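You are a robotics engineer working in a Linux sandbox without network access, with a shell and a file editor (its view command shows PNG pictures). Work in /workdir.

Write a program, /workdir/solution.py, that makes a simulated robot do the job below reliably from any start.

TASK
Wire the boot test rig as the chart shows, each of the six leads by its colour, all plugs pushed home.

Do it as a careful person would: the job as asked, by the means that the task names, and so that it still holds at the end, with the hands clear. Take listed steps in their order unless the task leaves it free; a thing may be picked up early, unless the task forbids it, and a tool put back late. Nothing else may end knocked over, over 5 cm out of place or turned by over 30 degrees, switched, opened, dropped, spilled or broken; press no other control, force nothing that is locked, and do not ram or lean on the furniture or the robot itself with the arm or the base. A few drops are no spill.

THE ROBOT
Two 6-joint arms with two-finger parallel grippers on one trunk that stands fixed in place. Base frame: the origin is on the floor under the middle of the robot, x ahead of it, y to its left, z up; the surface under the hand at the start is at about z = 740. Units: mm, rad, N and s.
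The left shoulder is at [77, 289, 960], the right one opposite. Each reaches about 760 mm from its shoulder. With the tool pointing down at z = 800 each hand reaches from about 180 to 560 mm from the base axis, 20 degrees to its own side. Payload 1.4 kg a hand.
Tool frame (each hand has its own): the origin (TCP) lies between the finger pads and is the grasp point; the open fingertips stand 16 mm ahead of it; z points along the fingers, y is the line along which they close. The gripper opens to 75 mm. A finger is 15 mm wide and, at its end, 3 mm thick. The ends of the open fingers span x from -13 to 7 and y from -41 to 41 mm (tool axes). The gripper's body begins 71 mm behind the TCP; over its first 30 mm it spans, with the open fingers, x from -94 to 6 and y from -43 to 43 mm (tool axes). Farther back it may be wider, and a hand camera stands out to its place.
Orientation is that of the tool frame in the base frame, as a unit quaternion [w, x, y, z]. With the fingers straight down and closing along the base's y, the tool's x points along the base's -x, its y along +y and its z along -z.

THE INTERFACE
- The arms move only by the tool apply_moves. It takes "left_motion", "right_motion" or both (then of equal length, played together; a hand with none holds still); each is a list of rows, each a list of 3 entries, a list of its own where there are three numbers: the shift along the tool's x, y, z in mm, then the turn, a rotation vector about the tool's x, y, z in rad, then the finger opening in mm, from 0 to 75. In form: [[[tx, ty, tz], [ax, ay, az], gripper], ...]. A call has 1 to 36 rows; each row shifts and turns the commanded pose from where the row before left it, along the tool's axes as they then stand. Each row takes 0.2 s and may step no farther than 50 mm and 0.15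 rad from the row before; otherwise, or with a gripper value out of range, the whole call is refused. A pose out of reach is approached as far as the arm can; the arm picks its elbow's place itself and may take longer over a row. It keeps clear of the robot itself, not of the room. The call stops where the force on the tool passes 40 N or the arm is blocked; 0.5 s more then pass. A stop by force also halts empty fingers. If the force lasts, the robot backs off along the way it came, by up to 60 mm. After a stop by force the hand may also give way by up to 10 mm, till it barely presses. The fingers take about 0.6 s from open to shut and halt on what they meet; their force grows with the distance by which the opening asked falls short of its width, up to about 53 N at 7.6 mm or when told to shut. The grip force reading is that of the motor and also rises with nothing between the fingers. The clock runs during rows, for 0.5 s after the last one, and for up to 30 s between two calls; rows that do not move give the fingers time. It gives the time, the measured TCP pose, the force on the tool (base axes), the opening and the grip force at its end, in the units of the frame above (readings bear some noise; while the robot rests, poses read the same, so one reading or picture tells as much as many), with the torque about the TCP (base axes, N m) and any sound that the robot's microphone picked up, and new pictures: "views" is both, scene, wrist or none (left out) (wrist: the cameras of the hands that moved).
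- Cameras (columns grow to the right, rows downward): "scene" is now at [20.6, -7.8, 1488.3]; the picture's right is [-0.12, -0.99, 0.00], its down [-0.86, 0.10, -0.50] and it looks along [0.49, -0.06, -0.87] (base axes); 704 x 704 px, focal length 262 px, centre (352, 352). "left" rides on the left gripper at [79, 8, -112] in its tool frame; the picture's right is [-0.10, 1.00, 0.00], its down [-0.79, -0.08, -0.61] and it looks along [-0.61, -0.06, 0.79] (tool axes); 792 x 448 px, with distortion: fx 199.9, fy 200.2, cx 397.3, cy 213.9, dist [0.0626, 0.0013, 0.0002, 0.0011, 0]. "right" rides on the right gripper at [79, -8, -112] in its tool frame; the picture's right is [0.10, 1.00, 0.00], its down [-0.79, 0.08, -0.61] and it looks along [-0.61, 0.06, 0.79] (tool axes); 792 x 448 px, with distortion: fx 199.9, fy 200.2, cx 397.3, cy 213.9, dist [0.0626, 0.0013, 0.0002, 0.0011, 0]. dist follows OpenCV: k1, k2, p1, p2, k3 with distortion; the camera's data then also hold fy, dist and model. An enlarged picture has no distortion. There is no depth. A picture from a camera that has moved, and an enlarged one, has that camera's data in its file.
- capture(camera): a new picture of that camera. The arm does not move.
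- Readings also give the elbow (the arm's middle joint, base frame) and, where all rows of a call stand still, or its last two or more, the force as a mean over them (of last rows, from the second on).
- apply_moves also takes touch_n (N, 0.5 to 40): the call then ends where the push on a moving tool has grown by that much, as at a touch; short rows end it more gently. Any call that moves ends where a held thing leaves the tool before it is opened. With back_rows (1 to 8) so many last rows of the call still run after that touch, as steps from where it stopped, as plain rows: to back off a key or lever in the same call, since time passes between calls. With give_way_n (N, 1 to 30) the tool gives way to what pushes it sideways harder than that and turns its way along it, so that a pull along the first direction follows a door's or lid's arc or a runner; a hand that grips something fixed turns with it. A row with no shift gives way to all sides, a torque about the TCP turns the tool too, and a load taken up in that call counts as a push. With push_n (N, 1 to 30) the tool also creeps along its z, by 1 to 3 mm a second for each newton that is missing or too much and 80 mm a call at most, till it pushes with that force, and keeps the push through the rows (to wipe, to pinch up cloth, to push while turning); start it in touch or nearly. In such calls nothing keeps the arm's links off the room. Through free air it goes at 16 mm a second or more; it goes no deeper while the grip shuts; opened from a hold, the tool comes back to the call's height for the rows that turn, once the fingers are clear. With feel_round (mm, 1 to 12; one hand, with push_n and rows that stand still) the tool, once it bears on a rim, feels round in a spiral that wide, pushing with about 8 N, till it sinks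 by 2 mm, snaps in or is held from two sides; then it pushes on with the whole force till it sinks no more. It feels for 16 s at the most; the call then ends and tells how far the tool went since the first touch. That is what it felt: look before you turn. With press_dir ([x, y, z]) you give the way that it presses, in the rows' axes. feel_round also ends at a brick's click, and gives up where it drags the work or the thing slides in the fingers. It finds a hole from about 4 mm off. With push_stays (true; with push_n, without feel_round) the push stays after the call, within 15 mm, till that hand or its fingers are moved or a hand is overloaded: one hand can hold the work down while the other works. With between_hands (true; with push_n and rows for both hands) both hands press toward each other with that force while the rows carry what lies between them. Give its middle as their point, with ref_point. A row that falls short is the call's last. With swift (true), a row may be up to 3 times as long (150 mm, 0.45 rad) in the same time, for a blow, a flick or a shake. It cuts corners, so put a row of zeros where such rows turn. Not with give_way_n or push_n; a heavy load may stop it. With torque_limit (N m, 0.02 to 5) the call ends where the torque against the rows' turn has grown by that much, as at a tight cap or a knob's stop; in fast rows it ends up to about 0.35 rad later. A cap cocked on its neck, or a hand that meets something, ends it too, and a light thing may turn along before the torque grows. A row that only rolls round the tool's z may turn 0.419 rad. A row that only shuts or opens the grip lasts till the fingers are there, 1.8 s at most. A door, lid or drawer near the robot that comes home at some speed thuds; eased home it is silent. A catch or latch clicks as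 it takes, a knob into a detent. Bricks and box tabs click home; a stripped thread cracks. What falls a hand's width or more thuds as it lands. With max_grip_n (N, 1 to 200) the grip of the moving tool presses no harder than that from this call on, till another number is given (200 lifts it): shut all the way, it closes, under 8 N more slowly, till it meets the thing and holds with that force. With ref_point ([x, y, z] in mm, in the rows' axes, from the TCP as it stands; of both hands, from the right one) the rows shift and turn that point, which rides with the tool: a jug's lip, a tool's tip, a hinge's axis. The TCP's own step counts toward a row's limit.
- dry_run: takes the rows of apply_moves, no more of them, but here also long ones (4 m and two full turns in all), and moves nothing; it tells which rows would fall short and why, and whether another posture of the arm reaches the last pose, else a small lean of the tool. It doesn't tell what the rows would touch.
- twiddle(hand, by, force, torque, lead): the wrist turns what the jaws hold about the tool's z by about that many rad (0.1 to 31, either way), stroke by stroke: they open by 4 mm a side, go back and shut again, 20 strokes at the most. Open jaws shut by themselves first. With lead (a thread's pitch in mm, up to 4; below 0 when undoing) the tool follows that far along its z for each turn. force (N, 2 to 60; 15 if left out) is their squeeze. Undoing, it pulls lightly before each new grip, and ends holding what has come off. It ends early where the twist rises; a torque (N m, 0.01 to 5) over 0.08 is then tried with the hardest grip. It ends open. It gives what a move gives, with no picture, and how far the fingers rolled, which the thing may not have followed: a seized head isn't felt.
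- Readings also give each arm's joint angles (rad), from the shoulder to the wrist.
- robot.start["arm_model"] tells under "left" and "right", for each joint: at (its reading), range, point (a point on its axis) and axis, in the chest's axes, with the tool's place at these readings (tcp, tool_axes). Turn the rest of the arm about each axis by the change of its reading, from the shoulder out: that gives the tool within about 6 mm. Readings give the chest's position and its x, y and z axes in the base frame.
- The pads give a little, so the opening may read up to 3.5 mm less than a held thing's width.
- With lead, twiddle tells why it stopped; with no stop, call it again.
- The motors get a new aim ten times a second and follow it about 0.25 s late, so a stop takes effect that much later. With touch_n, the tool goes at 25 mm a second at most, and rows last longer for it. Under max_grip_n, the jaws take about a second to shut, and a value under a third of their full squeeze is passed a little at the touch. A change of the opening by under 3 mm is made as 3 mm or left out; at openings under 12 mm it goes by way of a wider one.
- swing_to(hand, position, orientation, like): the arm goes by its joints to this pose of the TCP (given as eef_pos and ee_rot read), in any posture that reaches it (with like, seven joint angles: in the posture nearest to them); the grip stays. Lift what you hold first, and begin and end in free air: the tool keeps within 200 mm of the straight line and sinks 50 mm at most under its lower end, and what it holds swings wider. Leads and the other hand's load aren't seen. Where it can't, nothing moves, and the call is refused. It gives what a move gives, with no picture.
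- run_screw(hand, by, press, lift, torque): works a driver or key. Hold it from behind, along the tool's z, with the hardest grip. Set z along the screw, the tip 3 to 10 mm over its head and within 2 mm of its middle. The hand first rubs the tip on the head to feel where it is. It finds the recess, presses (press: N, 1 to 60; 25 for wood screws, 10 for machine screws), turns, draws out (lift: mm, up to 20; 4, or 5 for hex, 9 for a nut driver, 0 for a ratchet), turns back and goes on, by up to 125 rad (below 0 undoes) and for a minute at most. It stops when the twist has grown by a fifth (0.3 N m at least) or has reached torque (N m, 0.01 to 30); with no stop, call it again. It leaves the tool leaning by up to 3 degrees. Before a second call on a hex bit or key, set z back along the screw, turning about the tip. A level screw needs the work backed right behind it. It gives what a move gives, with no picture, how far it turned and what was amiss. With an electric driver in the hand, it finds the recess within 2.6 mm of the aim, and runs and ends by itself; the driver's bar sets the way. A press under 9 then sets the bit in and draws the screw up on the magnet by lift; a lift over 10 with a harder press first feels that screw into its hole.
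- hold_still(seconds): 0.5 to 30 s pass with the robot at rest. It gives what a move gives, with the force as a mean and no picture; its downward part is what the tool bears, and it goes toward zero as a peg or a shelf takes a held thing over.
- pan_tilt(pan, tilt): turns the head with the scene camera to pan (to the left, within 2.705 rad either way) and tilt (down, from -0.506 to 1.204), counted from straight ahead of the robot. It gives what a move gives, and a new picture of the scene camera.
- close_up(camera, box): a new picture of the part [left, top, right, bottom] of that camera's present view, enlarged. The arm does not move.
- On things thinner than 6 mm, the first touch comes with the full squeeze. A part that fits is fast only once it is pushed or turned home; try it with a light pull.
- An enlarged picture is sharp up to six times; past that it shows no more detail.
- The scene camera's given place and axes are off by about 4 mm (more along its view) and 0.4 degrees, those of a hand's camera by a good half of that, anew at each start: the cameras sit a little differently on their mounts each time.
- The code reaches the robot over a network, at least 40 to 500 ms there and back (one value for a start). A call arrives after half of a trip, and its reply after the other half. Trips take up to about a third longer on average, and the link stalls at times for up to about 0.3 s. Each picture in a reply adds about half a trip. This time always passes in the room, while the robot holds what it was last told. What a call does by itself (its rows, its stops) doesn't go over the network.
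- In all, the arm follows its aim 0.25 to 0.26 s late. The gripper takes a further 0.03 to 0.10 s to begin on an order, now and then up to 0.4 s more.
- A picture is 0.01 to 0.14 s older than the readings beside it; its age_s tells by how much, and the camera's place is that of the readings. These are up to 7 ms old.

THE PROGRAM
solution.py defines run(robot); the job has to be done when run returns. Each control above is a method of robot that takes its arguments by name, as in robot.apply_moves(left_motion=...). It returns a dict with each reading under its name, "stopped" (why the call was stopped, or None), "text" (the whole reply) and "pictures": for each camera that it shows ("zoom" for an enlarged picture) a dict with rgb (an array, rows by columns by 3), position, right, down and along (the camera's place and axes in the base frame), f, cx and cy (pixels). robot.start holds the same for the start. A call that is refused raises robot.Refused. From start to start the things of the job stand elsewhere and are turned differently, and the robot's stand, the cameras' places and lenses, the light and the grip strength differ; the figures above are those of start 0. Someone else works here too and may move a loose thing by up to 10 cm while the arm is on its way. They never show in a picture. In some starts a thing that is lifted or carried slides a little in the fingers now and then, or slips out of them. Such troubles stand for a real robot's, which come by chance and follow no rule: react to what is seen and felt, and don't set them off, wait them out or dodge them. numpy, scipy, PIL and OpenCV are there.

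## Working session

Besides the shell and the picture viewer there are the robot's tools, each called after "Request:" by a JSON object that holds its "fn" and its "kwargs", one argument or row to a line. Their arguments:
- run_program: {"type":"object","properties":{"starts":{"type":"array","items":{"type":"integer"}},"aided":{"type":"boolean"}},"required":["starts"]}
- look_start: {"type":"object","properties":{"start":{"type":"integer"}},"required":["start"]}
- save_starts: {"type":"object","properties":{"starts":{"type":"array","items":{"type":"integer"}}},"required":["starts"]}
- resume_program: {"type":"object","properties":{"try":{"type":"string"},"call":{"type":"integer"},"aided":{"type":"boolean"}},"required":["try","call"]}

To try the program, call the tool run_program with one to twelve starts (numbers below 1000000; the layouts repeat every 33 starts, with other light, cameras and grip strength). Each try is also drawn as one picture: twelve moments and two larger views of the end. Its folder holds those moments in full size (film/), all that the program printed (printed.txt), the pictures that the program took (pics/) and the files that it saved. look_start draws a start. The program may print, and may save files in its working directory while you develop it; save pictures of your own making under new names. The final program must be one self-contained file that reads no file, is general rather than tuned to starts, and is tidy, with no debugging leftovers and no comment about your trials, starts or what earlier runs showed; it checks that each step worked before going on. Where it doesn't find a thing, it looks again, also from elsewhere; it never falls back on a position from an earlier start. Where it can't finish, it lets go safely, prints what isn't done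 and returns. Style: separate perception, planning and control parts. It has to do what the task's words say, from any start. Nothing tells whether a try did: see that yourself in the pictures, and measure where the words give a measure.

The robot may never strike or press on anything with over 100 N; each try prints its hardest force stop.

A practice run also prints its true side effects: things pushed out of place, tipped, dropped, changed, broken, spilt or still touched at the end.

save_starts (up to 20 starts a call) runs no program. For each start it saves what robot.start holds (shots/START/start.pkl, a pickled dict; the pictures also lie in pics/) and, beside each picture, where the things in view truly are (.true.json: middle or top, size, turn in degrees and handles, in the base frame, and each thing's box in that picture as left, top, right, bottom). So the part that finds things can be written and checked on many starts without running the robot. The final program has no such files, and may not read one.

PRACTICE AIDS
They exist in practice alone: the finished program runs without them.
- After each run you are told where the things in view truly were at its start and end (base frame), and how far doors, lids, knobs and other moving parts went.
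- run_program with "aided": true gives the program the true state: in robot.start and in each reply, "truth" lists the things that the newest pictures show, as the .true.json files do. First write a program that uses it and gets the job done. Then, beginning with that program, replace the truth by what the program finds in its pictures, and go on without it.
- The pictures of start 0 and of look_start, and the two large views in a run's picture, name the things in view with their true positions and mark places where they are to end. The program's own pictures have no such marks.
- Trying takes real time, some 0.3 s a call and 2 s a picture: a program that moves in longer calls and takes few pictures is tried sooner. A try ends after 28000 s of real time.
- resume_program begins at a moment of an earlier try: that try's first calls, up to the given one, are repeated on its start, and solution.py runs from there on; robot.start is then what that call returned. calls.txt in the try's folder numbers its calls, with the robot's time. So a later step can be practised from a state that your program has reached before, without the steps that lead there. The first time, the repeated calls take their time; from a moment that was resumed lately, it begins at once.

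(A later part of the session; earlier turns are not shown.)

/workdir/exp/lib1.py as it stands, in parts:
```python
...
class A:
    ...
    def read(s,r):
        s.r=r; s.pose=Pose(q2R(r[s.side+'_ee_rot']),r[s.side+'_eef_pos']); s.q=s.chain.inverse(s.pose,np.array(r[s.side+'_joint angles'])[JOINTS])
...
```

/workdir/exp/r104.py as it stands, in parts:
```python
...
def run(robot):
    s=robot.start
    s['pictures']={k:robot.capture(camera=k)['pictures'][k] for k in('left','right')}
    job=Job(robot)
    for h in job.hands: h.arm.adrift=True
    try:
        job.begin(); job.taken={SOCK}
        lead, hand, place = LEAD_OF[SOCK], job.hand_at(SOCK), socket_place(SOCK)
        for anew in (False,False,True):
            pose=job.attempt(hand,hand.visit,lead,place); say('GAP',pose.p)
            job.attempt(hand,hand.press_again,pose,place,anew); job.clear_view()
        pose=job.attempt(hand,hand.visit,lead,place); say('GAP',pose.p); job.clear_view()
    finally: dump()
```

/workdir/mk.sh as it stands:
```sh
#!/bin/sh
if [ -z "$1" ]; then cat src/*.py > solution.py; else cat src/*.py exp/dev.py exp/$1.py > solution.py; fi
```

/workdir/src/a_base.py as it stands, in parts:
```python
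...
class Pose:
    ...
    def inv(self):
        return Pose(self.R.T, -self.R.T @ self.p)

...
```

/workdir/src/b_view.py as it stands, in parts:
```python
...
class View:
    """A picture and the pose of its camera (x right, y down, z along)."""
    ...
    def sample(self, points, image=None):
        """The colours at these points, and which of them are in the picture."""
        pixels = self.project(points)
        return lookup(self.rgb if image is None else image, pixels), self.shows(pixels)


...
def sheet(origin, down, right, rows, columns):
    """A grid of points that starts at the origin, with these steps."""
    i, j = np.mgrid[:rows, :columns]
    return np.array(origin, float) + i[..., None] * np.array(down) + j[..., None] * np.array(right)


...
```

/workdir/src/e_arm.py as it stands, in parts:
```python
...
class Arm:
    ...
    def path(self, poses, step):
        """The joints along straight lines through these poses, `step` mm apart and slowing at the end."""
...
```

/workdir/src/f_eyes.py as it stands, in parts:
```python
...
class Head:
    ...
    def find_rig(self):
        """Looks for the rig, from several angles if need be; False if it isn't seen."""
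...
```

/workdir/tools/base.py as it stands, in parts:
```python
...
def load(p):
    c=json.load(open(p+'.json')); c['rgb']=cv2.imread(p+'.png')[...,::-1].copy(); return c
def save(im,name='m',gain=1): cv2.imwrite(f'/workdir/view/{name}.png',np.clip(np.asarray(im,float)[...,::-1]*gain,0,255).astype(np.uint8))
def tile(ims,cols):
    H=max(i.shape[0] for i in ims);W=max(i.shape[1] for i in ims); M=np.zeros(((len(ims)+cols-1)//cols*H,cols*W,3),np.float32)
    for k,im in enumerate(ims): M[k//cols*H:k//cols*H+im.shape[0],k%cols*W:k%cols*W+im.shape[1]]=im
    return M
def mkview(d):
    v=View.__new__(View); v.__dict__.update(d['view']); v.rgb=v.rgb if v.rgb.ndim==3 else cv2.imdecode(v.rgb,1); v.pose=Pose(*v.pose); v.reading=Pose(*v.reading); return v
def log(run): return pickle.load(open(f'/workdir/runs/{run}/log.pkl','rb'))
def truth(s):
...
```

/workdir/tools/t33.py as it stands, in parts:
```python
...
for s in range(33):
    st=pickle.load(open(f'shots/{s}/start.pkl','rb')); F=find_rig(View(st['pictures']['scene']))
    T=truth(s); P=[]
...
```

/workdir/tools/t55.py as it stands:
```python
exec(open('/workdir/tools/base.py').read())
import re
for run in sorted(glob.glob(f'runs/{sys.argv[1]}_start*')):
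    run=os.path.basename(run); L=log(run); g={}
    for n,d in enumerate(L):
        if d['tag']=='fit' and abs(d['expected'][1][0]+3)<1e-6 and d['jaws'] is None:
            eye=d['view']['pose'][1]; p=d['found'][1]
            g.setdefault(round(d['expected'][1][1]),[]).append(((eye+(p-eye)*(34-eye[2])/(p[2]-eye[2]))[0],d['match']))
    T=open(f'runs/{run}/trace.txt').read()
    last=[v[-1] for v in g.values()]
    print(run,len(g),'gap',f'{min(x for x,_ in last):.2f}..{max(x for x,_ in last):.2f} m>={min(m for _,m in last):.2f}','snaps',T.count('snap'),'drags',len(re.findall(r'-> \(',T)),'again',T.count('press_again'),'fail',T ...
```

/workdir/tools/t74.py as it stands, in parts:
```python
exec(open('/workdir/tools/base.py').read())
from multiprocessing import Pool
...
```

Request:
{"fn": "run_program", "kwargs": {
  "starts": [102,108,110,111,112,113,114,115,116,117,118,120]
}}

```text
start 102: the program ran to its end; ended at 791 s after 360 calls; force stops 0; side effects: none; picture: runs/029_start102/film.png
truly, at the start (base frame, mm): red lead middle [341.0, 342.0, 742.0]; red plug middle [427.0, 385.0, 746.0], turned -78.0 degrees; red plug middle [439.0, 326.0, 746.0], turned -78.0 degrees; black lead middle [272.0, 261.0, 742.0]; black plug middle [360.0, 307.0, 746.0], turned -80.0 degrees; black plug middle [370.0, 248.0, 746.0], turned -80.0 degrees; yellow lead middle [286.0, 128.0, 742.0]; yellow plug middle [377.0, 164.0, 746.0], turned -86.0 degrees; yellow plug middle [381.0, 104.0, 746.0], turned -86.0 degrees; white lead middle [280.0, -22.0, 742.0]; white plug middle [367.0, 16.0, 746.0], turned -85.0 degrees; white plug middle [373.0, -44.0, 746.0], turned -85.0 degrees; blue lead middle [226.0, -132.0, 742.0]; blue plug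 middle [308.0, -83.0, 744.0], turned -77.0 degrees; blue plug middle [321.0, -142.0, 744.0], turned -77.0 degrees; green lead middle [323.0, -274.0, 742.0]
truly, at the end (base frame, mm): red lead middle [394.0, 343.0, 759.0]; red plug middle [482.0, 405.0, 774.0], turned -90.0 degrees; red plug middle [482.0, 274.0, 774.0], turned -90.0 degrees; black lead middle [404.0, 256.0, 762.0]; black plug middle [482.0, 355.0, 774.0], turned -90.0 degrees; black plug middle [482.0, 158.0, 774.0], turned -90.0 degrees; yellow lead middle [393.0, 168.0, 757.0]; yellow plug middle [482.0, 226.0, 774.0], turned -90.0 degrees; yellow plug middle [482.0, 110.0, 774.0], turned -90.0 degrees; white lead middle [390.0, 30.0, 758.0]; white plug middle [479.0, 62.0, 774.0], turned -90.0 degrees; white plug middle [479.0, -3.0, 774.0], turned -90.0 degrees; blue lead middle [393.0, -120.0, 758.0]; blue plug middle [478.0, -55.0, 774.0], turned -89.0 degrees; blue plug middle [478.0, -185.0, 774.0], turned -91.0 degrees; green lead middle [398.0, -190.0, 761.0]
All twelve plugs are home.

start 108: the program ran to its end; ended at 748 s after 372 calls; force stops 0; side effects: none; picture: runs/029_start108/film.png
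truly, at the start (base frame, mm): red lead middle [381.0, 231.0, 742.0]; red plug middle [454.0, 297.0, 746.0], turned -66.0 degrees; red plug middle [478.0, 242.0, 746.0], turned -66.0 degrees; black lead middle [293.0, 153.0, 742.0]; black plug middle [391.0, 164.0, 746.0], turned -102.0 degrees; black plug middle [379.0, 106.0, 746.0], turned -102.0 degrees; yellow lead middle [362.0, -10.0, 742.0]; yellow plug middle [432.0, 59.0, 746.0], turned -63.0 degrees; yellow plug middle [459.0, 6.0, 746.0], turned -63.0 degrees; white lead middle [309.0, -94.0, 742.0]; white plug middle [392.0, -47.0, 746.0], turned -78.0 degrees; white plug middle [404.0, -105.0, 746.0], turned -78.0 degrees; blue lead middle [383.0, -285.0, 742.0]; blue plug middle [460.0, -229.0, 744.0], turned -72.0 degrees; blue plug middle [479.0, -286.0, 744.0], turned -73.0 degrees; green lead middle [349.0, -354.0, 744.0]
truly, at the end (base frame, mm): red lead middle [444.0, 239.0, 757.0]; red plug middle [532.0, 305.0, 774.0], turned -90.0 degrees; red plug middle [532.0, 174.0, 774.0], turned -90.0 degrees; black lead middle [454.0, 157.0, 762.0]; black plug middle [532.0, 255.0, 774.0], turned -90.0 degrees; black plug middle [532.0, 58.0, 774.0], turned -90.0 degrees; yellow lead middle [443.0, 67.0, 758.0]; yellow plug middle [532.0, 126.0, 774.0], turned -90.0 degrees; yellow plug middle [532.0, 10.0, 774.0], turned -90.0 degrees; white lead middle [440.0, -72.0, 758.0]; white plug middle [529.0, -38.0, 774.0], turned -90.0 degrees; white plug middle [529.0, -103.0, 774.0], turned -90.0 degrees; blue lead middle [444.0, -219.0, 758.0]; blue plug middle [528.0, -155.0, 774.0], turned -90.0 degrees; blue plug middle [528.0, -285.0, 774.0], turned -91.0 degrees; green lead middle [448.0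, -291.0, 761.0]
All twelve plugs are home.

start 110: the program ran to its end; ended at 795 s after 346 calls; force stops 0; side effects: none; picture: runs/029_start110/film.png
truly, at the start (base frame, mm): red lead middle [386.0, 331.0, 742.0]; red plug middle [481.0, 354.0, 746.0], turned -94.0 degrees; red plug middle [476.0, 294.0, 746.0], turned -94.0 degrees; black lead middle [374.0, 209.0, 742.0]; black plug middle [471.0, 226.0, 746.0], turned -98.0 degrees; black plug middle [462.0, 167.0, 746.0], turned -98.0 degrees; yellow lead middle [329.0, 71.0, 742.0]; yellow plug middle [425.0, 92.0, 746.0], turned -95.0 degrees; yellow plug middle [419.0, 32.0, 746.0], turned -95.0 degrees; white lead middle [371.0, -97.0, 742.0]; white plug middle [461.0, -66.0, 746.0], turned -89.0 degrees; white plug middle [462.0, -126.0, 746.0], turned -89.0 degrees; blue lead middle [327.0, -207.0, 742.0]; blue plug middle [422.0, -220.0, 744.0], turned -116.0 degrees; blue plug middle [395.0, -274.0, 744.0], turned -116.0 degrees; green lead middle [257.0, -367.0, 742.0]
truly, at the end (base frame, mm): red lead middle [444.0, 238.0, 759.0]; red plug middle [532.0, 305.0, 774.0], turned -90.0 degrees; red plug middle [532.0, 174.0, 774.0], turned -90.0 degrees; black lead middle [454.0, 157.0, 762.0]; black plug middle [532.0, 255.0, 774.0], turned -90.0 degrees; black plug middle [532.0, 58.0, 774.0], turned -90.0 degrees; yellow lead middle [443.0, 68.0, 757.0]; yellow plug middle [532.0, 126.0, 774.0], turned -90.0 degrees; yellow plug middle [532.0, 10.0, 774.0], turned -90.0 degrees; white lead middle [440.0, -71.0, 759.0]; white plug middle [529.0, -38.0, 774.0], turned -90.0 degrees; white plug middle [529.0, -103.0, 774.0], turned -90.0 degrees; blue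 lead middle [444.0, -220.0, 758.0]; blue plug middle [528.0, -155.0, 774.0], turned -90.0 degrees; blue plug middle [528.0, -285.0, 774.0], turned -91.0 degrees; green lead middle [448.0, -291.0, 761.0]
All twelve plugs are home.

start 111: the program ran to its end; ended at 691 s after 355 calls; force stops 0; side effects: none; picture: runs/029_start111/film.png
truly, at the start (base frame, mm): red lead middle [328.0, 279.0, 742.0]; red plug middle [403.0, 342.0, 746.0], turned -68.0 degrees; red plug middle [425.0, 286.0, 746.0], turned -68.0 degrees; black lead middle [308.0, 115.0, 743.0]; black plug middle [398.0, 153.0, 746.0], turned -84.0 degrees; black plug middle [403.0, 95.0, 746.0], turned -85.0 degrees; yellow lead middle [360.0, 45.0, 742.0]; yellow plug middle [456.0, 27.0, 746.0], turned -118.0 degrees; yellow plug middle [428.0, -26.0, 746.0], turned -118.0 degrees; white lead middle [341.0, -148.0, 743.0]; white plug middle [416.0, -88.0, 746.0], turned -69.0 degrees; white plug middle [436.0, -144.0, 747.0], turned -71.0 degrees; blue lead middle [359.0, -182.0, 743.0]; blue plug middle [453.0, -202.0, 744.0], turned -121.0 degrees; blue plug middle [421.0, -253.0, 744.0], turned -119.0 degrees; green lead middle [354.0, -372.0, 742.0]
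truly, at the end (base frame, mm): red lead middle [444.0, 239.0, 758.0]; red plug middle [532.0, 305.0, 774.0], turned -90.0 degrees; red plug middle [532.0, 174.0, 774.0], turned -90.0 degrees; black lead middle [455.0, 156.0, 759.0]; black plug middle [532.0, 255.0, 774.0], turned -90.0 degrees; black plug middle [532.0, 58.0, 774.0], turned -90.0 degrees; yellow lead middle [443.0, 68.0, 758.0]; yellow plug middle [532.0, 126.0, 774.0], turned -90.0 degrees; yellow plug middle [532.0, 10.0, 774.0], turned -90.0 degrees; white lead middle [446.0, -95.0, 759.0]; white plug middle [529.0, -38.0, 774.0], turned -90.0 degrees; white plug middle [529.0, -103.0, 774.0], turned -89.0 degrees; blue lead middle [448.0, -200.0, 762.0]; blue plug middle [528.0, -155.0, 774.0], turned -91.0 degrees; blue plug middle [528.0, -285.0, 774.0], turned -91.0 degrees; green lead middle [448.0, -289.0, 762.0]
All twelve plugs are home.

start 112: the program ran to its end; ended at 859 s after 383 calls; force stops 0; side effects: none; picture: runs/029_start112/film.png
truly, at the start (base frame, mm): red lead middle [396.0, 427.0, 742.0]; red plug middle [481.0, 477.0, 746.0], turned -77.0 degrees; red plug middle [494.0, 418.0, 746.0], turned -77.0 degrees; black lead middle [384.0, 280.0, 742.0]; black plug middle [477.0, 313.0, 746.0], turned -88.0 degrees; black plug middle [479.0, 253.0, 746.0], turned -88.0 degrees; yellow lead middle [311.0, 121.0, 742.0]; yellow plug middle [407.0, 137.0, 746.0], turned -98.0 degrees; yellow plug middle [399.0, 78.0, 746.0], turned -98.0 degrees; white lead middle [346.0, 4.0, 743.0]; white plug middle [435.0, -33.0, 746.0], turned -130.0 degrees; white plug middle [394.0, -79.0, 746.0], turned -132.0 degrees; blue lead middle [390.0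, -69.0, 742.0]; blue plug middle [482.0, -94.0, 744.0], turned -123.0 degrees; blue plug middle [449.0, -144.0, 744.0], turned -123.0 degrees; green lead middle [335.0, -313.0, 742.0]
truly, at the end (base frame, mm): red lead middle [444.0, 339.0, 759.0]; red plug middle [532.0, 405.0, 774.0], turned -90.0 degrees; red plug middle [532.0, 274.0, 774.0], turned -90.0 degrees; black lead middle [455.0, 257.0, 760.0]; black plug middle [532.0, 355.0, 774.0], turned -90.0 degrees; black plug middle [532.0, 158.0, 774.0], turned -90.0 degrees; yellow lead middle [443.0, 168.0, 758.0]; yellow plug middle [532.0, 226.0, 774.0], turned -90.0 degrees; yellow plug middle [532.0, 110.0, 774.0], turned -90.0 degrees; white lead middle [440.0, 31.0, 759.0]; white plug middle [529.0, 62.0, 774.0], turned -90.0 degrees; white plug middle [529.0, -3.0, 774.0], turned -90.0 degrees; blue lead middle [444.0, -120.0, 758.0]; blue plug middle [528.0, -56.0, 774.0], turned -89.0 degrees; blue plug middle [528.0, -185.0, 774.0], turned -90.0 degrees; green lead middle [448.0, -191.0, 761.0]
All twelve plugs are home.

start 113: the program ran to its end; ended at 678 s after 361 calls; force stops 0; side effects: none; picture: runs/029_start113/film.png
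truly, at the start (base frame, mm): red lead middle [297.0, 361.0, 744.0]; red plug middle [378.0, 421.0, 746.0], turned -71.0 degrees; red plug middle [392.0, 364.0, 746.0], turned -70.0 degrees; black lead middle [328.0, 296.0, 744.0]; black plug middle [424.0, 323.0, 746.0], turned -91.0 degrees; black plug middle [420.0, 262.0, 746.0], turned -92.0 degrees; yellow lead middle [393.0, 136.0, 742.0]; yellow plug middle [491.0, 143.0, 746.0], turned -103.0 degrees; yellow plug middle [478.0, 85.0, 746.0], turned -103.0 degrees; white lead middle [365.0, -7.0, 744.0]; white plug middle [459.0, 7.0, 746.0], turned -102.0 degrees; white plug middle [447.0, -59.0, 748.0], turned -104.0 degrees; blue lead middle [410.0, -79.0, 742.0]; blue plug middle [502.0, -106.0, 744.0], turned -125.0 degrees; blue plug middle [467.0, -156.0, 744.0], turned -125.0 degrees; green lead middle [432.0, -391.0, 742.0]
truly, at the end (base frame, mm): red lead middle [444.0, 339.0, 760.0]; red plug middle [532.0, 405.0, 774.0], turned -90.0 degrees; red plug middle [532.0, 274.0, 774.0], turned -90.0 degrees; black lead middle [454.0, 258.0, 762.0]; black plug middle [532.0, 355.0, 774.0], turned -90.0 degrees; black plug middle [532.0, 158.0, 774.0], turned -90.0 degrees; yellow lead middle [443.0, 168.0, 757.0]; yellow plug middle [532.0, 226.0, 774.0], turned -90.0 degrees; yellow plug middle [532.0, 110.0, 774.0], turned -90.0 degrees; white lead middle [440.0, 29.0, 758.0]; white plug middle [529.0, 62.0, 774.0], turned -90.0 degrees; white plug middle [529.0, -3.0, 774.0], turned -90.0 degrees; blue lead middle [444.0, -120.0, 758.0]; blue plug middle [528.0, -55.0, 774.0], turned -89.0 degrees; blue plug middle [528.0, -185.0, 774.0], turned -90.0 degrees; green lead middle [448.0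, -190.0, 761.0]
All twelve plugs are home.

start 114: the program ran to its end; ended at 738 s after 364 calls; force stops 0; side effects: none; picture: runs/029_start114/film.png
truly, at the start (base frame, mm): red lead middle [316.0, 355.0, 742.0]; red plug middle [410.0, 326.0, 746.0], turned -124.0 degrees; red plug middle [374.0, 276.0, 746.0], turned -126.0 degrees; black lead middle [402.0, 283.0, 742.0]; black plug middle [497.0, 306.0, 746.0], turned -94.0 degrees; black plug middle [493.0, 247.0, 746.0], turned -94.0 degrees; yellow lead middle [342.0, 68.0, 742.0]; yellow plug middle [434.0, 101.0, 746.0], turned -88.0 degrees; yellow plug middle [436.0, 41.0, 746.0], turned -88.0 degrees; white lead middle [314.0, -39.0, 742.0]; white plug middle [409.0, -38.0, 746.0], turned -108.0 degrees; white plug middle [391.0, -95.0, 746.0], turned -108.0 degrees; blue lead middle [361.0, -254.0, 742.0]; blue plug middle [431.0, -190.0, 744.0], turned -66.0 degrees; blue plug middle [456.0, -244.0, 744.0], turned -66.0 degrees; green lead middle [365.0, -354.0, 742.0]
truly, at the end (base frame, mm): red lead middle [444.0, 289.0, 760.0]; red plug middle [532.0, 355.0, 774.0], turned -90.0 degrees; red plug middle [532.0, 224.0, 774.0], turned -90.0 degrees; black lead middle [454.0, 208.0, 762.0]; black plug middle [532.0, 305.0, 774.0], turned -90.0 degrees; black plug middle [532.0, 108.0, 774.0], turned -90.0 degrees; yellow lead middle [443.0, 117.0, 757.0]; yellow plug middle [532.0, 176.0, 774.0], turned -90.0 degrees; yellow plug middle [532.0, 60.0, 774.0], turned -90.0 degrees; white lead middle [440.0, -21.0, 759.0]; white plug middle [529.0, 12.0, 774.0], turned -91.0 degrees; white plug middle [529.0, -53.0, 774.0], turned -90.0 degrees; blue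 lead middle [444.0, -170.0, 758.0]; blue plug middle [528.0, -105.0, 774.0], turned -90.0 degrees; blue plug middle [528.0, -235.0, 774.0], turned -91.0 degrees; green lead middle [448.0, -240.0, 761.0]
All twelve plugs are home.

start 115: the program ran to its end; ended at 767 s after 392 calls; force stops 0; side effects: none; picture: runs/029_start115/film.png
truly, at the start (base frame, mm): red lead middle [311.0, 238.0, 742.0]; red plug middle [393.0, 292.0, 746.0], turned -75.0 degrees; red plug middle [409.0, 234.0, 746.0], turned -75.0 degrees; black lead middle [376.0, 133.0, 742.0]; black plug middle [471.0, 157.0, 746.0], turned -94.0 degrees; black plug middle [467.0, 97.0, 746.0], turned -94.0 degrees; yellow lead middle [333.0, -8.0, 742.0]; yellow plug middle [418.0, 41.0, 746.0], turned -78.0 degrees; yellow plug middle [431.0, -18.0, 746.0], turned -78.0 degrees; white lead middle [393.0, -186.0, 742.0]; white plug middle [460.0, -118.0, 746.0], turned -62.0 degrees; white plug middle [487.0, -171.0, 746.0], turned -63.0 degrees; blue lead middle [357.0, -239.0, 744.0]; blue plug middle [452.0, -232.0, 745.0], turned -105.0 degrees; blue plug middle [437.0, -291.0, 744.0], turned -104.0 degrees; green lead middle [393.0, -386.0, 742.0]
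truly, at the end (base frame, mm): red lead middle [444.0, 239.0, 758.0]; red plug middle [532.0, 305.0, 774.0], turned -90.0 degrees; red plug middle [532.0, 174.0, 774.0], turned -90.0 degrees; black lead middle [455.0, 156.0, 758.0]; black plug middle [532.0, 255.0, 774.0], turned -91.0 degrees; black plug middle [532.0, 58.0, 774.0], turned -90.0 degrees; yellow lead middle [443.0, 68.0, 759.0]; yellow plug middle [532.0, 126.0, 774.0], turned -90.0 degrees; yellow plug middle [532.0, 10.0, 774.0], turned -91.0 degrees; white lead middle [440.0, -71.0, 759.0]; white plug middle [529.0, -38.0, 774.0], turned -90.0 degrees; white plug middle [529.0, -103.0, 774.0], turned -90.0 degrees; blue lead middle [444.0, -219.0, 758.0]; blue plug middle [528.0, -155.0, 774.0], turned -90.0 degrees; blue plug middle [528.0, -285.0, 774.0], turned -91.0 degrees; green lead middle [448.0, -291.0, 762.0]
All twelve plugs are home.

start 116: the program ran to its end; ended at 714 s after 368 calls; force stops 0; side effects: none; picture: runs/029_start116/film.png
truly, at the start (base frame, mm): red lead middle [280.0, 303.0, 742.0]; red plug middle [373.0, 334.0, 746.0], turned -89.0 degrees; red plug middle [373.0, 274.0, 746.0], turned -89.0 degrees; black lead middle [387.0, 158.0, 742.0]; black plug middle [466.0, 215.0, 746.0], turned -72.0 degrees; black plug middle [485.0, 158.0, 746.0], turned -72.0 degrees; yellow lead middle [314.0, 78.0, 742.0]; yellow plug middle [409.0, 55.0, 746.0], turned -121.0 degrees; yellow plug middle [378.0, 4.0, 746.0], turned -121.0 degrees; white lead middle [357.0, -54.0, 742.0]; white plug middle [452.0, -43.0, 746.0], turned -102.0 degrees; white plug middle [440.0, -102.0, 746.0], turned -102.0 degrees; blue lead middle [391.0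, -169.0, 742.0]; blue plug middle [486.0, -177.0, 744.0], turned -114.0 degrees; blue plug middle [462.0, -232.0, 744.0], turned -114.0 degrees; green lead middle [328.0, -307.0, 742.0]
truly, at the end (base frame, mm): red lead middle [444.0, 290.0, 758.0]; red plug middle [532.0, 355.0, 774.0], turned -90.0 degrees; red plug middle [532.0, 224.0, 774.0], turned -90.0 degrees; black lead middle [456.0, 207.0, 758.0]; black plug middle [532.0, 305.0, 774.0], turned -90.0 degrees; black plug middle [532.0, 108.0, 774.0], turned -90.0 degrees; yellow lead middle [443.0, 117.0, 758.0]; yellow plug middle [532.0, 176.0, 774.0], turned -90.0 degrees; yellow plug middle [532.0, 60.0, 774.0], turned -90.0 degrees; white lead middle [440.0, -20.0, 759.0]; white plug middle [529.0, 12.0, 774.0], turned -90.0 degrees; white plug middle [529.0, -53.0, 774.0], turned -90.0 degrees; blue lead middle [444.0, -170.0, 759.0]; blue plug middle [528.0, -105.0, 775.0], turned -89.0 degrees; blue plug middle [528.0, -235.0, 774.0], turned -90.0 degrees; green lead middle [448.0, -241.0, 762.0]
All twelve plugs are home.

start 117: the program ran to its end; ended at 735 s after 349 calls; force stops 0; side effects: none; picture: runs/029_start117/film.png
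truly, at the start (base frame, mm): red lead middle [377.0, 420.0, 742.0]; red plug middle [475.0, 422.0, 746.0], turned -106.0 degrees; red plug middle [458.0, 365.0, 746.0], turned -106.0 degrees; black lead middle [366.0, 238.0, 742.0]; black plug middle [463.0, 254.0, 746.0], turned -99.0 degrees; black plug middle [454.0, 194.0, 746.0], turned -99.0 degrees; yellow lead middle [330.0, 40.0, 743.0]; yellow plug middle [372.0, 122.0, 746.0], turned -52.0 degrees; yellow plug middle [439.0, 61.0, 746.0], turned -66.0 degrees; white lead middle [328.0, 15.0, 743.0]; white plug middle [422.0, 0.0, 746.0], turned -116.0 degrees; white plug middle [395.0, -53.0, 746.0], turned -118.0 degrees; blue lead middle [396.0, -203.0, 742.0]; blue plug middle [473.0, -147.0, 744.0], turned -72.0 degrees; blue plug middle [492.0, -204.0, 744.0], turned -72.0 degrees; green lead middle [361.0, -338.0, 742.0]
truly, at the end (base frame, mm): red lead middle [444.0, 289.0, 758.0]; red plug middle [532.0, 355.0, 774.0], turned -90.0 degrees; red plug middle [532.0, 224.0, 774.0], turned -90.0 degrees; black lead middle [455.0, 207.0, 760.0]; black plug middle [532.0, 305.0, 774.0], turned -90.0 degrees; black plug middle [532.0, 108.0, 774.0], turned -90.0 degrees; yellow lead middle [444.0, 107.0, 760.0]; yellow plug middle [532.0, 176.0, 774.0], turned -90.0 degrees; yellow plug middle [532.0, 60.0, 774.0], turned -90.0 degrees; white lead middle [450.0, 8.0, 760.0]; white plug middle [529.0, 12.0, 774.0], turned -90.0 degrees; white plug middle [529.0, -53.0, 774.0], turned -90.0 degrees; blue lead middle [444.0, -169.0, 759.0]; blue plug middle [528.0, -106.0, 774.0], turned -90.0 degrees; blue plug middle [528.0, -235.0, 774.0], turned -91.0 degrees; green lead middle [448.0, -241.0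, 762.0]
All twelve plugs are home.

start 118: the program ran to its end; ended at 705 s after 353 calls; force stops 0; side effects: none; picture: runs/029_start118/film.png
truly, at the start (base frame, mm): red lead middle [298.0, 292.0, 742.0]; red plug middle [393.0, 317.0, 746.0], turned -93.0 degrees; red plug middle [390.0, 257.0, 746.0], turned -93.0 degrees; black lead middle [242.0, 161.0, 742.0]; black plug middle [340.0, 159.0, 746.0], turned -109.0 degrees; black plug middle [320.0, 102.0, 746.0], turned -109.0 degrees; yellow lead middle [259.0, 4.0, 742.0]; yellow plug middle [342.0, 56.0, 746.0], turned -75.0 degrees; yellow plug middle [357.0, -2.0, 746.0], turned -75.0 degrees; white lead middle [349.0, -69.0, 742.0]; white plug middle [438.0, -36.0, 746.0], turned -88.0 degrees; white plug middle [440.0, -96.0, 746.0], turned -88.0 degrees; blue lead middle [249.0, -257.0, 742.0]; blue plug middle [327.0, -201.0, 744.0], turned -73.0 degrees; blue plug middle [345.0, -259.0, 744.0], turned -73.0 degrees; green lead middle [353.0, -387.0, 742.0]
truly, at the end (base frame, mm): red lead middle [394.0, 239.0, 757.0]; red plug middle [482.0, 305.0, 774.0], turned -90.0 degrees; red plug middle [482.0, 174.0, 774.0], turned -90.0 degrees; black lead middle [404.0, 157.0, 762.0]; black plug middle [482.0, 255.0, 774.0], turned -90.0 degrees; black plug middle [482.0, 58.0, 774.0], turned -90.0 degrees; yellow lead middle [393.0, 67.0, 757.0]; yellow plug middle [482.0, 126.0, 774.0], turned -90.0 degrees; yellow plug middle [482.0, 10.0, 774.0], turned -90.0 degrees; white lead middle [390.0, -71.0, 758.0]; white plug middle [479.0, -38.0, 774.0], turned -90.0 degrees; white plug middle [479.0, -103.0, 774.0], turned -90.0 degrees; blue lead middle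 [394.0, -220.0, 758.0]; blue plug middle [478.0, -155.0, 774.0], turned -90.0 degrees; blue plug middle [478.0, -285.0, 774.0], turned -90.0 degrees; green lead middle [398.0, -290.0, 761.0]
All twelve plugs are home.

start 120: the program ran to its end; ended at 814 s after 375 calls; force stops 0; side effects: none; picture: runs/029_start120/film.png
truly, at the start (base frame, mm): red lead middle [319.0, 431.0, 742.0]; red plug middle [416.0, 418.0, 746.0], turned -115.0 degrees; red plug middle [390.0, 364.0, 746.0], turned -115.0 degrees; black lead middle [393.0, 221.0, 742.0]; black plug middle [487.0, 247.0, 746.0], turned -90.0 degrees; black plug middle [487.0, 187.0, 746.0], turned -90.0 degrees; yellow lead middle [315.0, 164.0, 742.0]; yellow plug middle [412.0, 179.0, 746.0], turned -99.0 degrees; yellow plug middle [403.0, 120.0, 746.0], turned -99.0 degrees; white lead middle [373.0, -28.0, 742.0]; white plug middle [447.0, 32.0, 746.0], turned -69.0 degrees; white plug middle [468.0, -24.0, 746.0], turned -69.0 degrees; blue lead middle [328.0, -121.0, 743.0]; blue plug middle [421.0, -141.0, 744.0], turned -120.0 degrees; blue plug middle [391.0, -192.0, 745.0], turned -121.0 degrees; green lead middle [399.0, -202.0, 742.0]
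truly, at the end (base frame, mm): red lead middle [444.0, 339.0, 758.0]; red plug middle [532.0, 405.0, 774.0], turned -90.0 degrees; red plug middle [532.0, 274.0, 774.0], turned -90.0 degrees; black lead middle [455.0, 257.0, 760.0]; black plug middle [532.0, 355.0, 774.0], turned -90.0 degrees; black plug middle [532.0, 158.0, 774.0], turned -90.0 degrees; yellow lead middle [443.0, 168.0, 759.0]; yellow plug middle [532.0, 226.0, 774.0], turned -90.0 degrees; yellow plug middle [532.0, 110.0, 774.0], turned -90.0 degrees; white lead middle [440.0, 29.0, 758.0]; white plug middle [529.0, 62.0, 774.0], turned -90.0 degrees; white plug middle [529.0, -3.0, 774.0], turned -89.0 degrees; blue lead middle [443.0, -121.0, 759.0]; blue plug middle [528.0, -56.0, 774.0], turned -89.0 degrees; blue plug middle [528.0, -185.0, 774.0], turned -90.0 degrees; green lead middle [449.0, -191.0, 758.0]
All twelve plugs are home.
```

```bash
cd /workdir; python3 tools/t55.py 029; python3 tools/t67.py 029; grep -c "zoom \[" runs/029_start*/trace.txt | tr '\n' ' '; python3 - <<'E'
import re,glob,numpy as np
F=[]
for f in glob.glob('/workdir/runs/029_start*/trace.txt'):
    for l in open(f):
        if l.strip().startswith('shut'):
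            v=[float(x) for x in re.findall(r'-?\d+\.?\d*',l)]; F.append(np.linalg.norm(v[-3:]))
print('\nforce at grip',np.percentile(F,[50,95,100]))
E
```

```text
029_start102 12 gap -0.32..0.25 m>=0.86 snaps 15 drags 0 again 0 fail 0 blocked 14 lost 1 ease 17 other set()
029_start108 12 gap -0.40..0.06 m>=0.81 snaps 13 drags 0 again 1 fail 0 blocked 14 lost 4 ease 19 other set()
029_start110 12 gap -0.25..0.05 m>=0.88 snaps 12 drags 0 again 0 fail 0 blocked 8 lost 5 ease 20 other set()
029_start111 12 gap -0.35..-0.08 m>=0.84 snaps 14 drags 0 again 0 fail 0 blocked 12 lost 2 ease 20 other set()
029_start112 12 gap -0.58..0.05 m>=0.88 snaps 14 drags 0 again 0 fail 0 blocked 14 lost 4 ease 24 other set()
029_start113 12 gap -0.40..0.08 m>=0.81 snaps 17 drags 0 again 0 fail 0 blocked 16 lost 2 ease 20 other set()
029_start114 12 gap -0.14..0.06 m>=0.83 snaps 14 drags 0 again 0 fail 0 blocked 10 lost 0 ease 25 other set()
029_start115 12 gap -0.36..0.43 m>=0.88 snaps 13 drags 0 again 1 fail 0 blocked 12 lost 2 ease 22 other set()
029_start116 12 gap -0.27..0.43 m>=0.82 snaps 13 drags 1 again 0 fail 0 blocked 12 lost 2 ease 24 other set()
029_start117 12 gap -0.38..0.27 m>=0.87 snaps 12 drags 0 again 0 fail 0 blocked 8 lost 3 ease 24 other set()
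029_start118 12 gap -0.23..0.04 m>=0.83 snaps 13 drags 0 again 0 fail 0 blocked 8 lost 0 ease 22 other set()
029_start120 12 gap -0.36..0.11 m>=0.84 snaps 14 drags 0 again 0 fail 0 blocked 18 lost 2 ease 19 other set()
029_start108 45 |in S 11 16 [-1.48] [-1.40] |again 11 16 21 b 27 b 33 [-0.28] [-0.31]
029_start112 209 |in 11 16 21 S b S b 27 [-0.22] [-0.58]
029_start115 290 |in 11 S 16 21 [-0.56] [-0.39] [-0.36]
029_start115 45 |in 11 S 16 21 [-0.16] [-0.70] |again 11 16 21 b 27 b 33 [-0.19] [0.43]
144
runs/029_start102/trace.txt:0 runs/029_start108/trace.txt:0 runs/029_start110/trace.txt:0 runs/029_start111/trace.txt:0 runs/029_start112/trace.txt:0 runs/029_start113/trace.txt:0 runs/029_start114/trace.txt:0 runs/029_start115/trace.txt:0 runs/029_start116/trace.txt:0 runs/029_start117/trace.txt:0 runs/029_start118/trace.txt:0 runs/029_start120/trace.txt:0 
force at grip [ 4.33935479  9.02549235 14.9909973 ]
```

View /workdir/runs/029_start117/film.png

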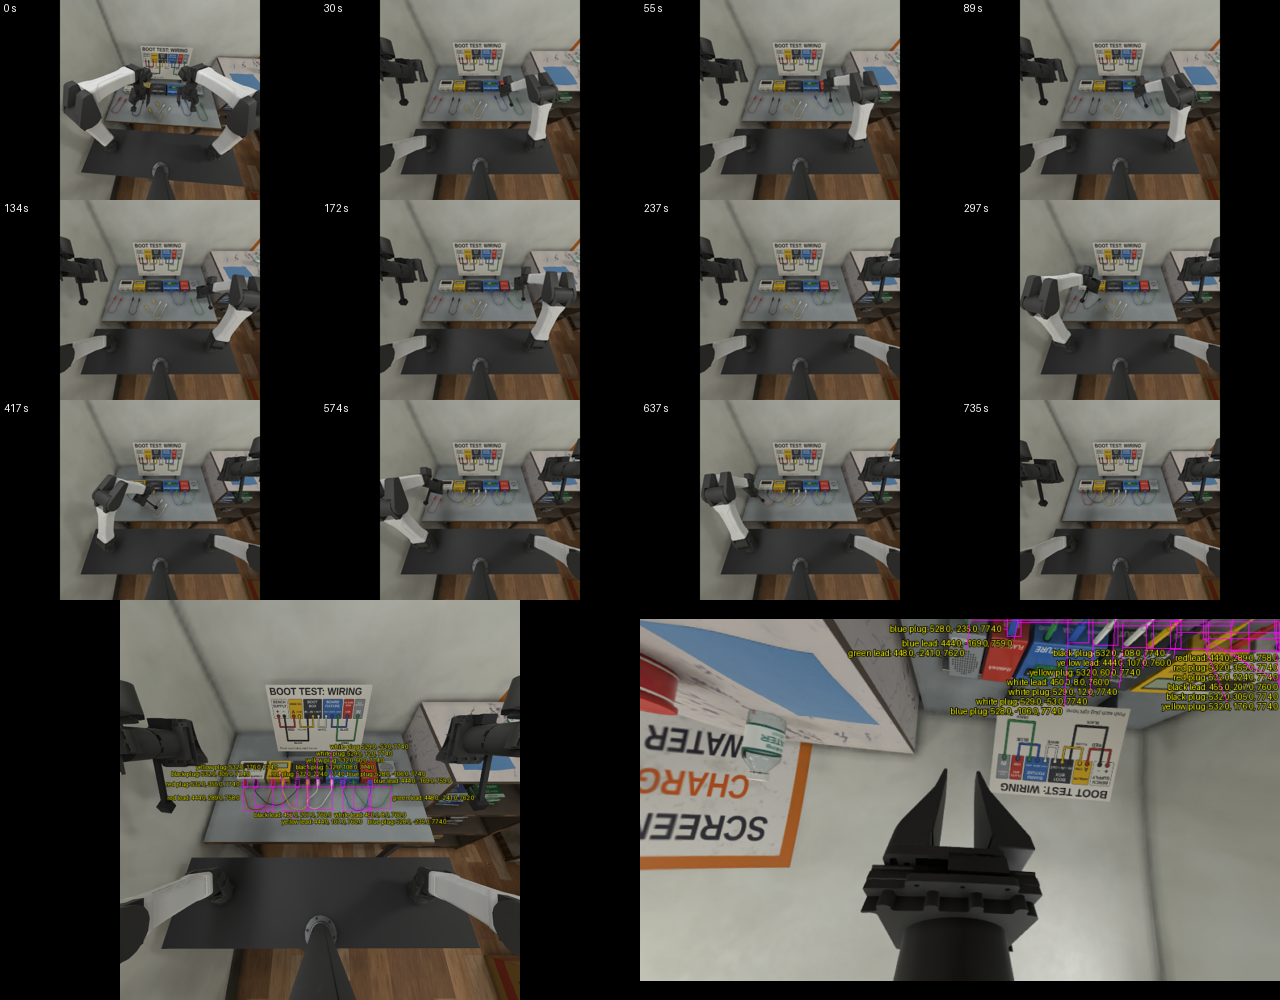

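```bash
cd /workdir && cat > tools/t75.py <<'E'
exec(open('/workdir/tools/base.py').read())
ims=[]
for s in range(33):
    st=pickle.load(open(f'shots/{s}/start.pkl','rb')); v=View(st['pictures']['scene'])
    runs=[r for r in sorted(glob.glob('runs/02[12469]_start*')) if int(r.split('start')[1])%33==s]
    if runs:
        d=[d for d in log(os.path.basename(runs[-1])) if d['tag']=='scene'][0]; v=mkview(d)
    else:
        r=find_rig(v); v.pose=r.inv()@v.reading
    g=sheet((200,260,340),(0,0,-2.4),(0,-2.4,0),125,216)
    im=v.sample(g)[0]; im=np.clip(im*200/np.percentile(im,85),0,255).astype(np.uint8).copy()
    cv2.putText(im,f'{s}{"" if runs else "*"}',(2,14),0,.5,(255,0,255),2); ims.append(im)
save(tile(ims,6))
E
python3 tools/t75.py
```

```text
Traceback (most recent call last):
  File "/workdir/tools/t75.py", line 9, in <module>
    r=find_rig(v); v.pose=r.inv()@v.reading
                          ^^^^^
AttributeError: 'NoneType' object has no attribute 'inv'
```

View /workdir/view/m.png

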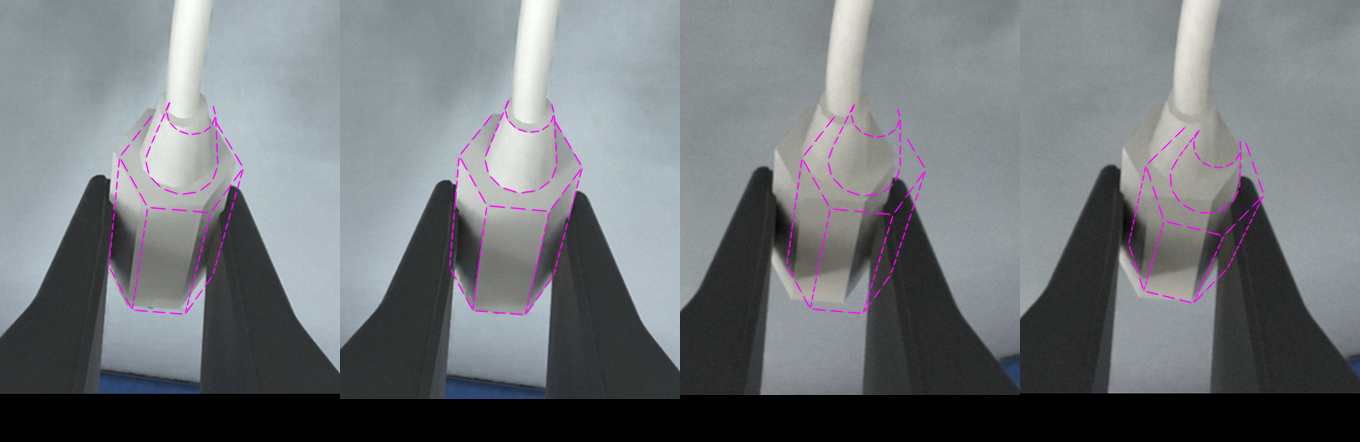

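```bash
cd /workdir && cat > tools/t75.py <<'E'
exec(open('/workdir/tools/base.py').read())
ims=[]
for s in range(33):
    runs=[r for r in sorted(glob.glob('runs/0[12][0-9]_start*')) if int(r.split('start')[1])%33==s and os.path.exists(r+'/log.pkl')]
    im=None
    for r in runs[::-1]:
        ds=[d for d in log(os.path.basename(r)) if d.get('tag')=='scene']
        if ds:
            im=mkview(ds[0]).sample(sheet((200,260,340),(0,0,-2.4),(0,-2.4,0),125,216))[0]; break
    star=im is None
    if star:
        st=pickle.load(open(f'shots/{s}/start.pkl','rb')); im=cv2.resize(st['pictures']['scene']['rgb'][100:290,190:520],(216,125)).astype(np.float32)
    im=np.clip(im*200/np.percentile(im,85),0,255).astype(np.uint8).copy()
    cv2.putText(im,f'{s}{"*" if star else ""}',(2,14),0,.5,(255,0,255),2); ims.append(im)
save(tile(ims,6))
E
python3 tools/t75.py
```

```text
(no output)
```

View /workdir/view/m.png

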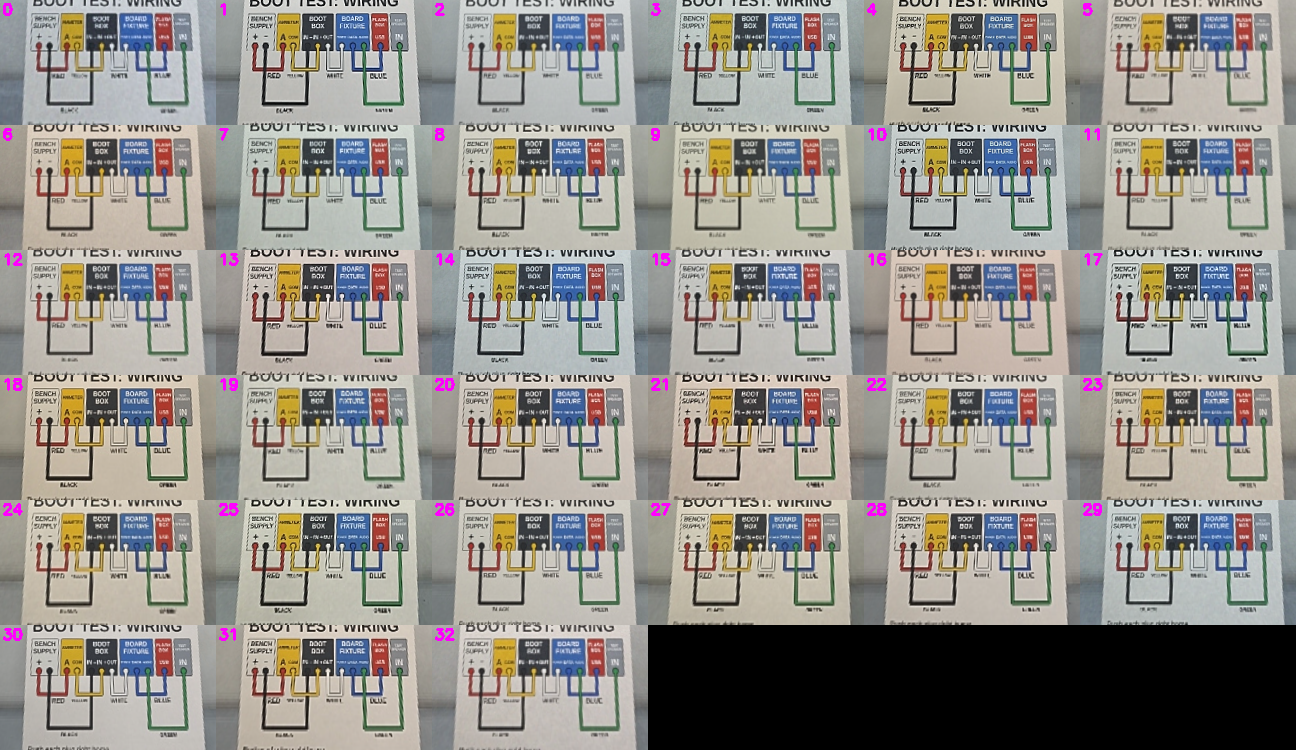

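```bash
cd /workdir && rm -rf old/src_029 && cp -r src old/src_029 && ./mk.sh && python3 -c "import solution" && wc -l solution.py && awk 'length>120' solution.py | wc -l; grep -nE "open\(|pickle|truth|imwrite|say\(|TODO|trial|\bstart [0-9]|\brun [0-9]" solution.py; grep -nE "#" solution.py; grep -n "print(" solution.py
```

```text
1766 solution.py
0
17:# ---------------------------------------------------------------- geometry
72:# ---------------------------------------------------- the rig and its plugs
79:# right edge, left edge and rough paint of each box
171:LEAD_LENGTH = 362.0  # from the front of one plug's body to the other's
194:# -------------------------------------------------------------- perception
756:# ----------------------------------------------------------------- control
1125:    TUG = 14.0  # the hardest pull at a lead, in N
1127:    # how far a search goes, how far the plug may well be off (both mm, rad), and the least match
1218:        if up + depth > 4:  # the fingers lean on the table
1377:# ---------------------------------------------------------------- planning
1379:# low and high corner of the rig, the board on it, the chart, the wall and the cabinet
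1388:# balls round the open hand and its camera, between its fingers, and round a plug: x, y, z and radius
1654:            print(f"The {hand.arm.side} hand stops: {trouble}.")
1659:                print(f"The {hand.arm.side} hand doesn't get clear: {trouble}.")
1764:        print("The rig doesn't show.")
1766:    print("Not seen to be home: " + ", ".join(missing) if missing else "All twelve plugs are home.")
```

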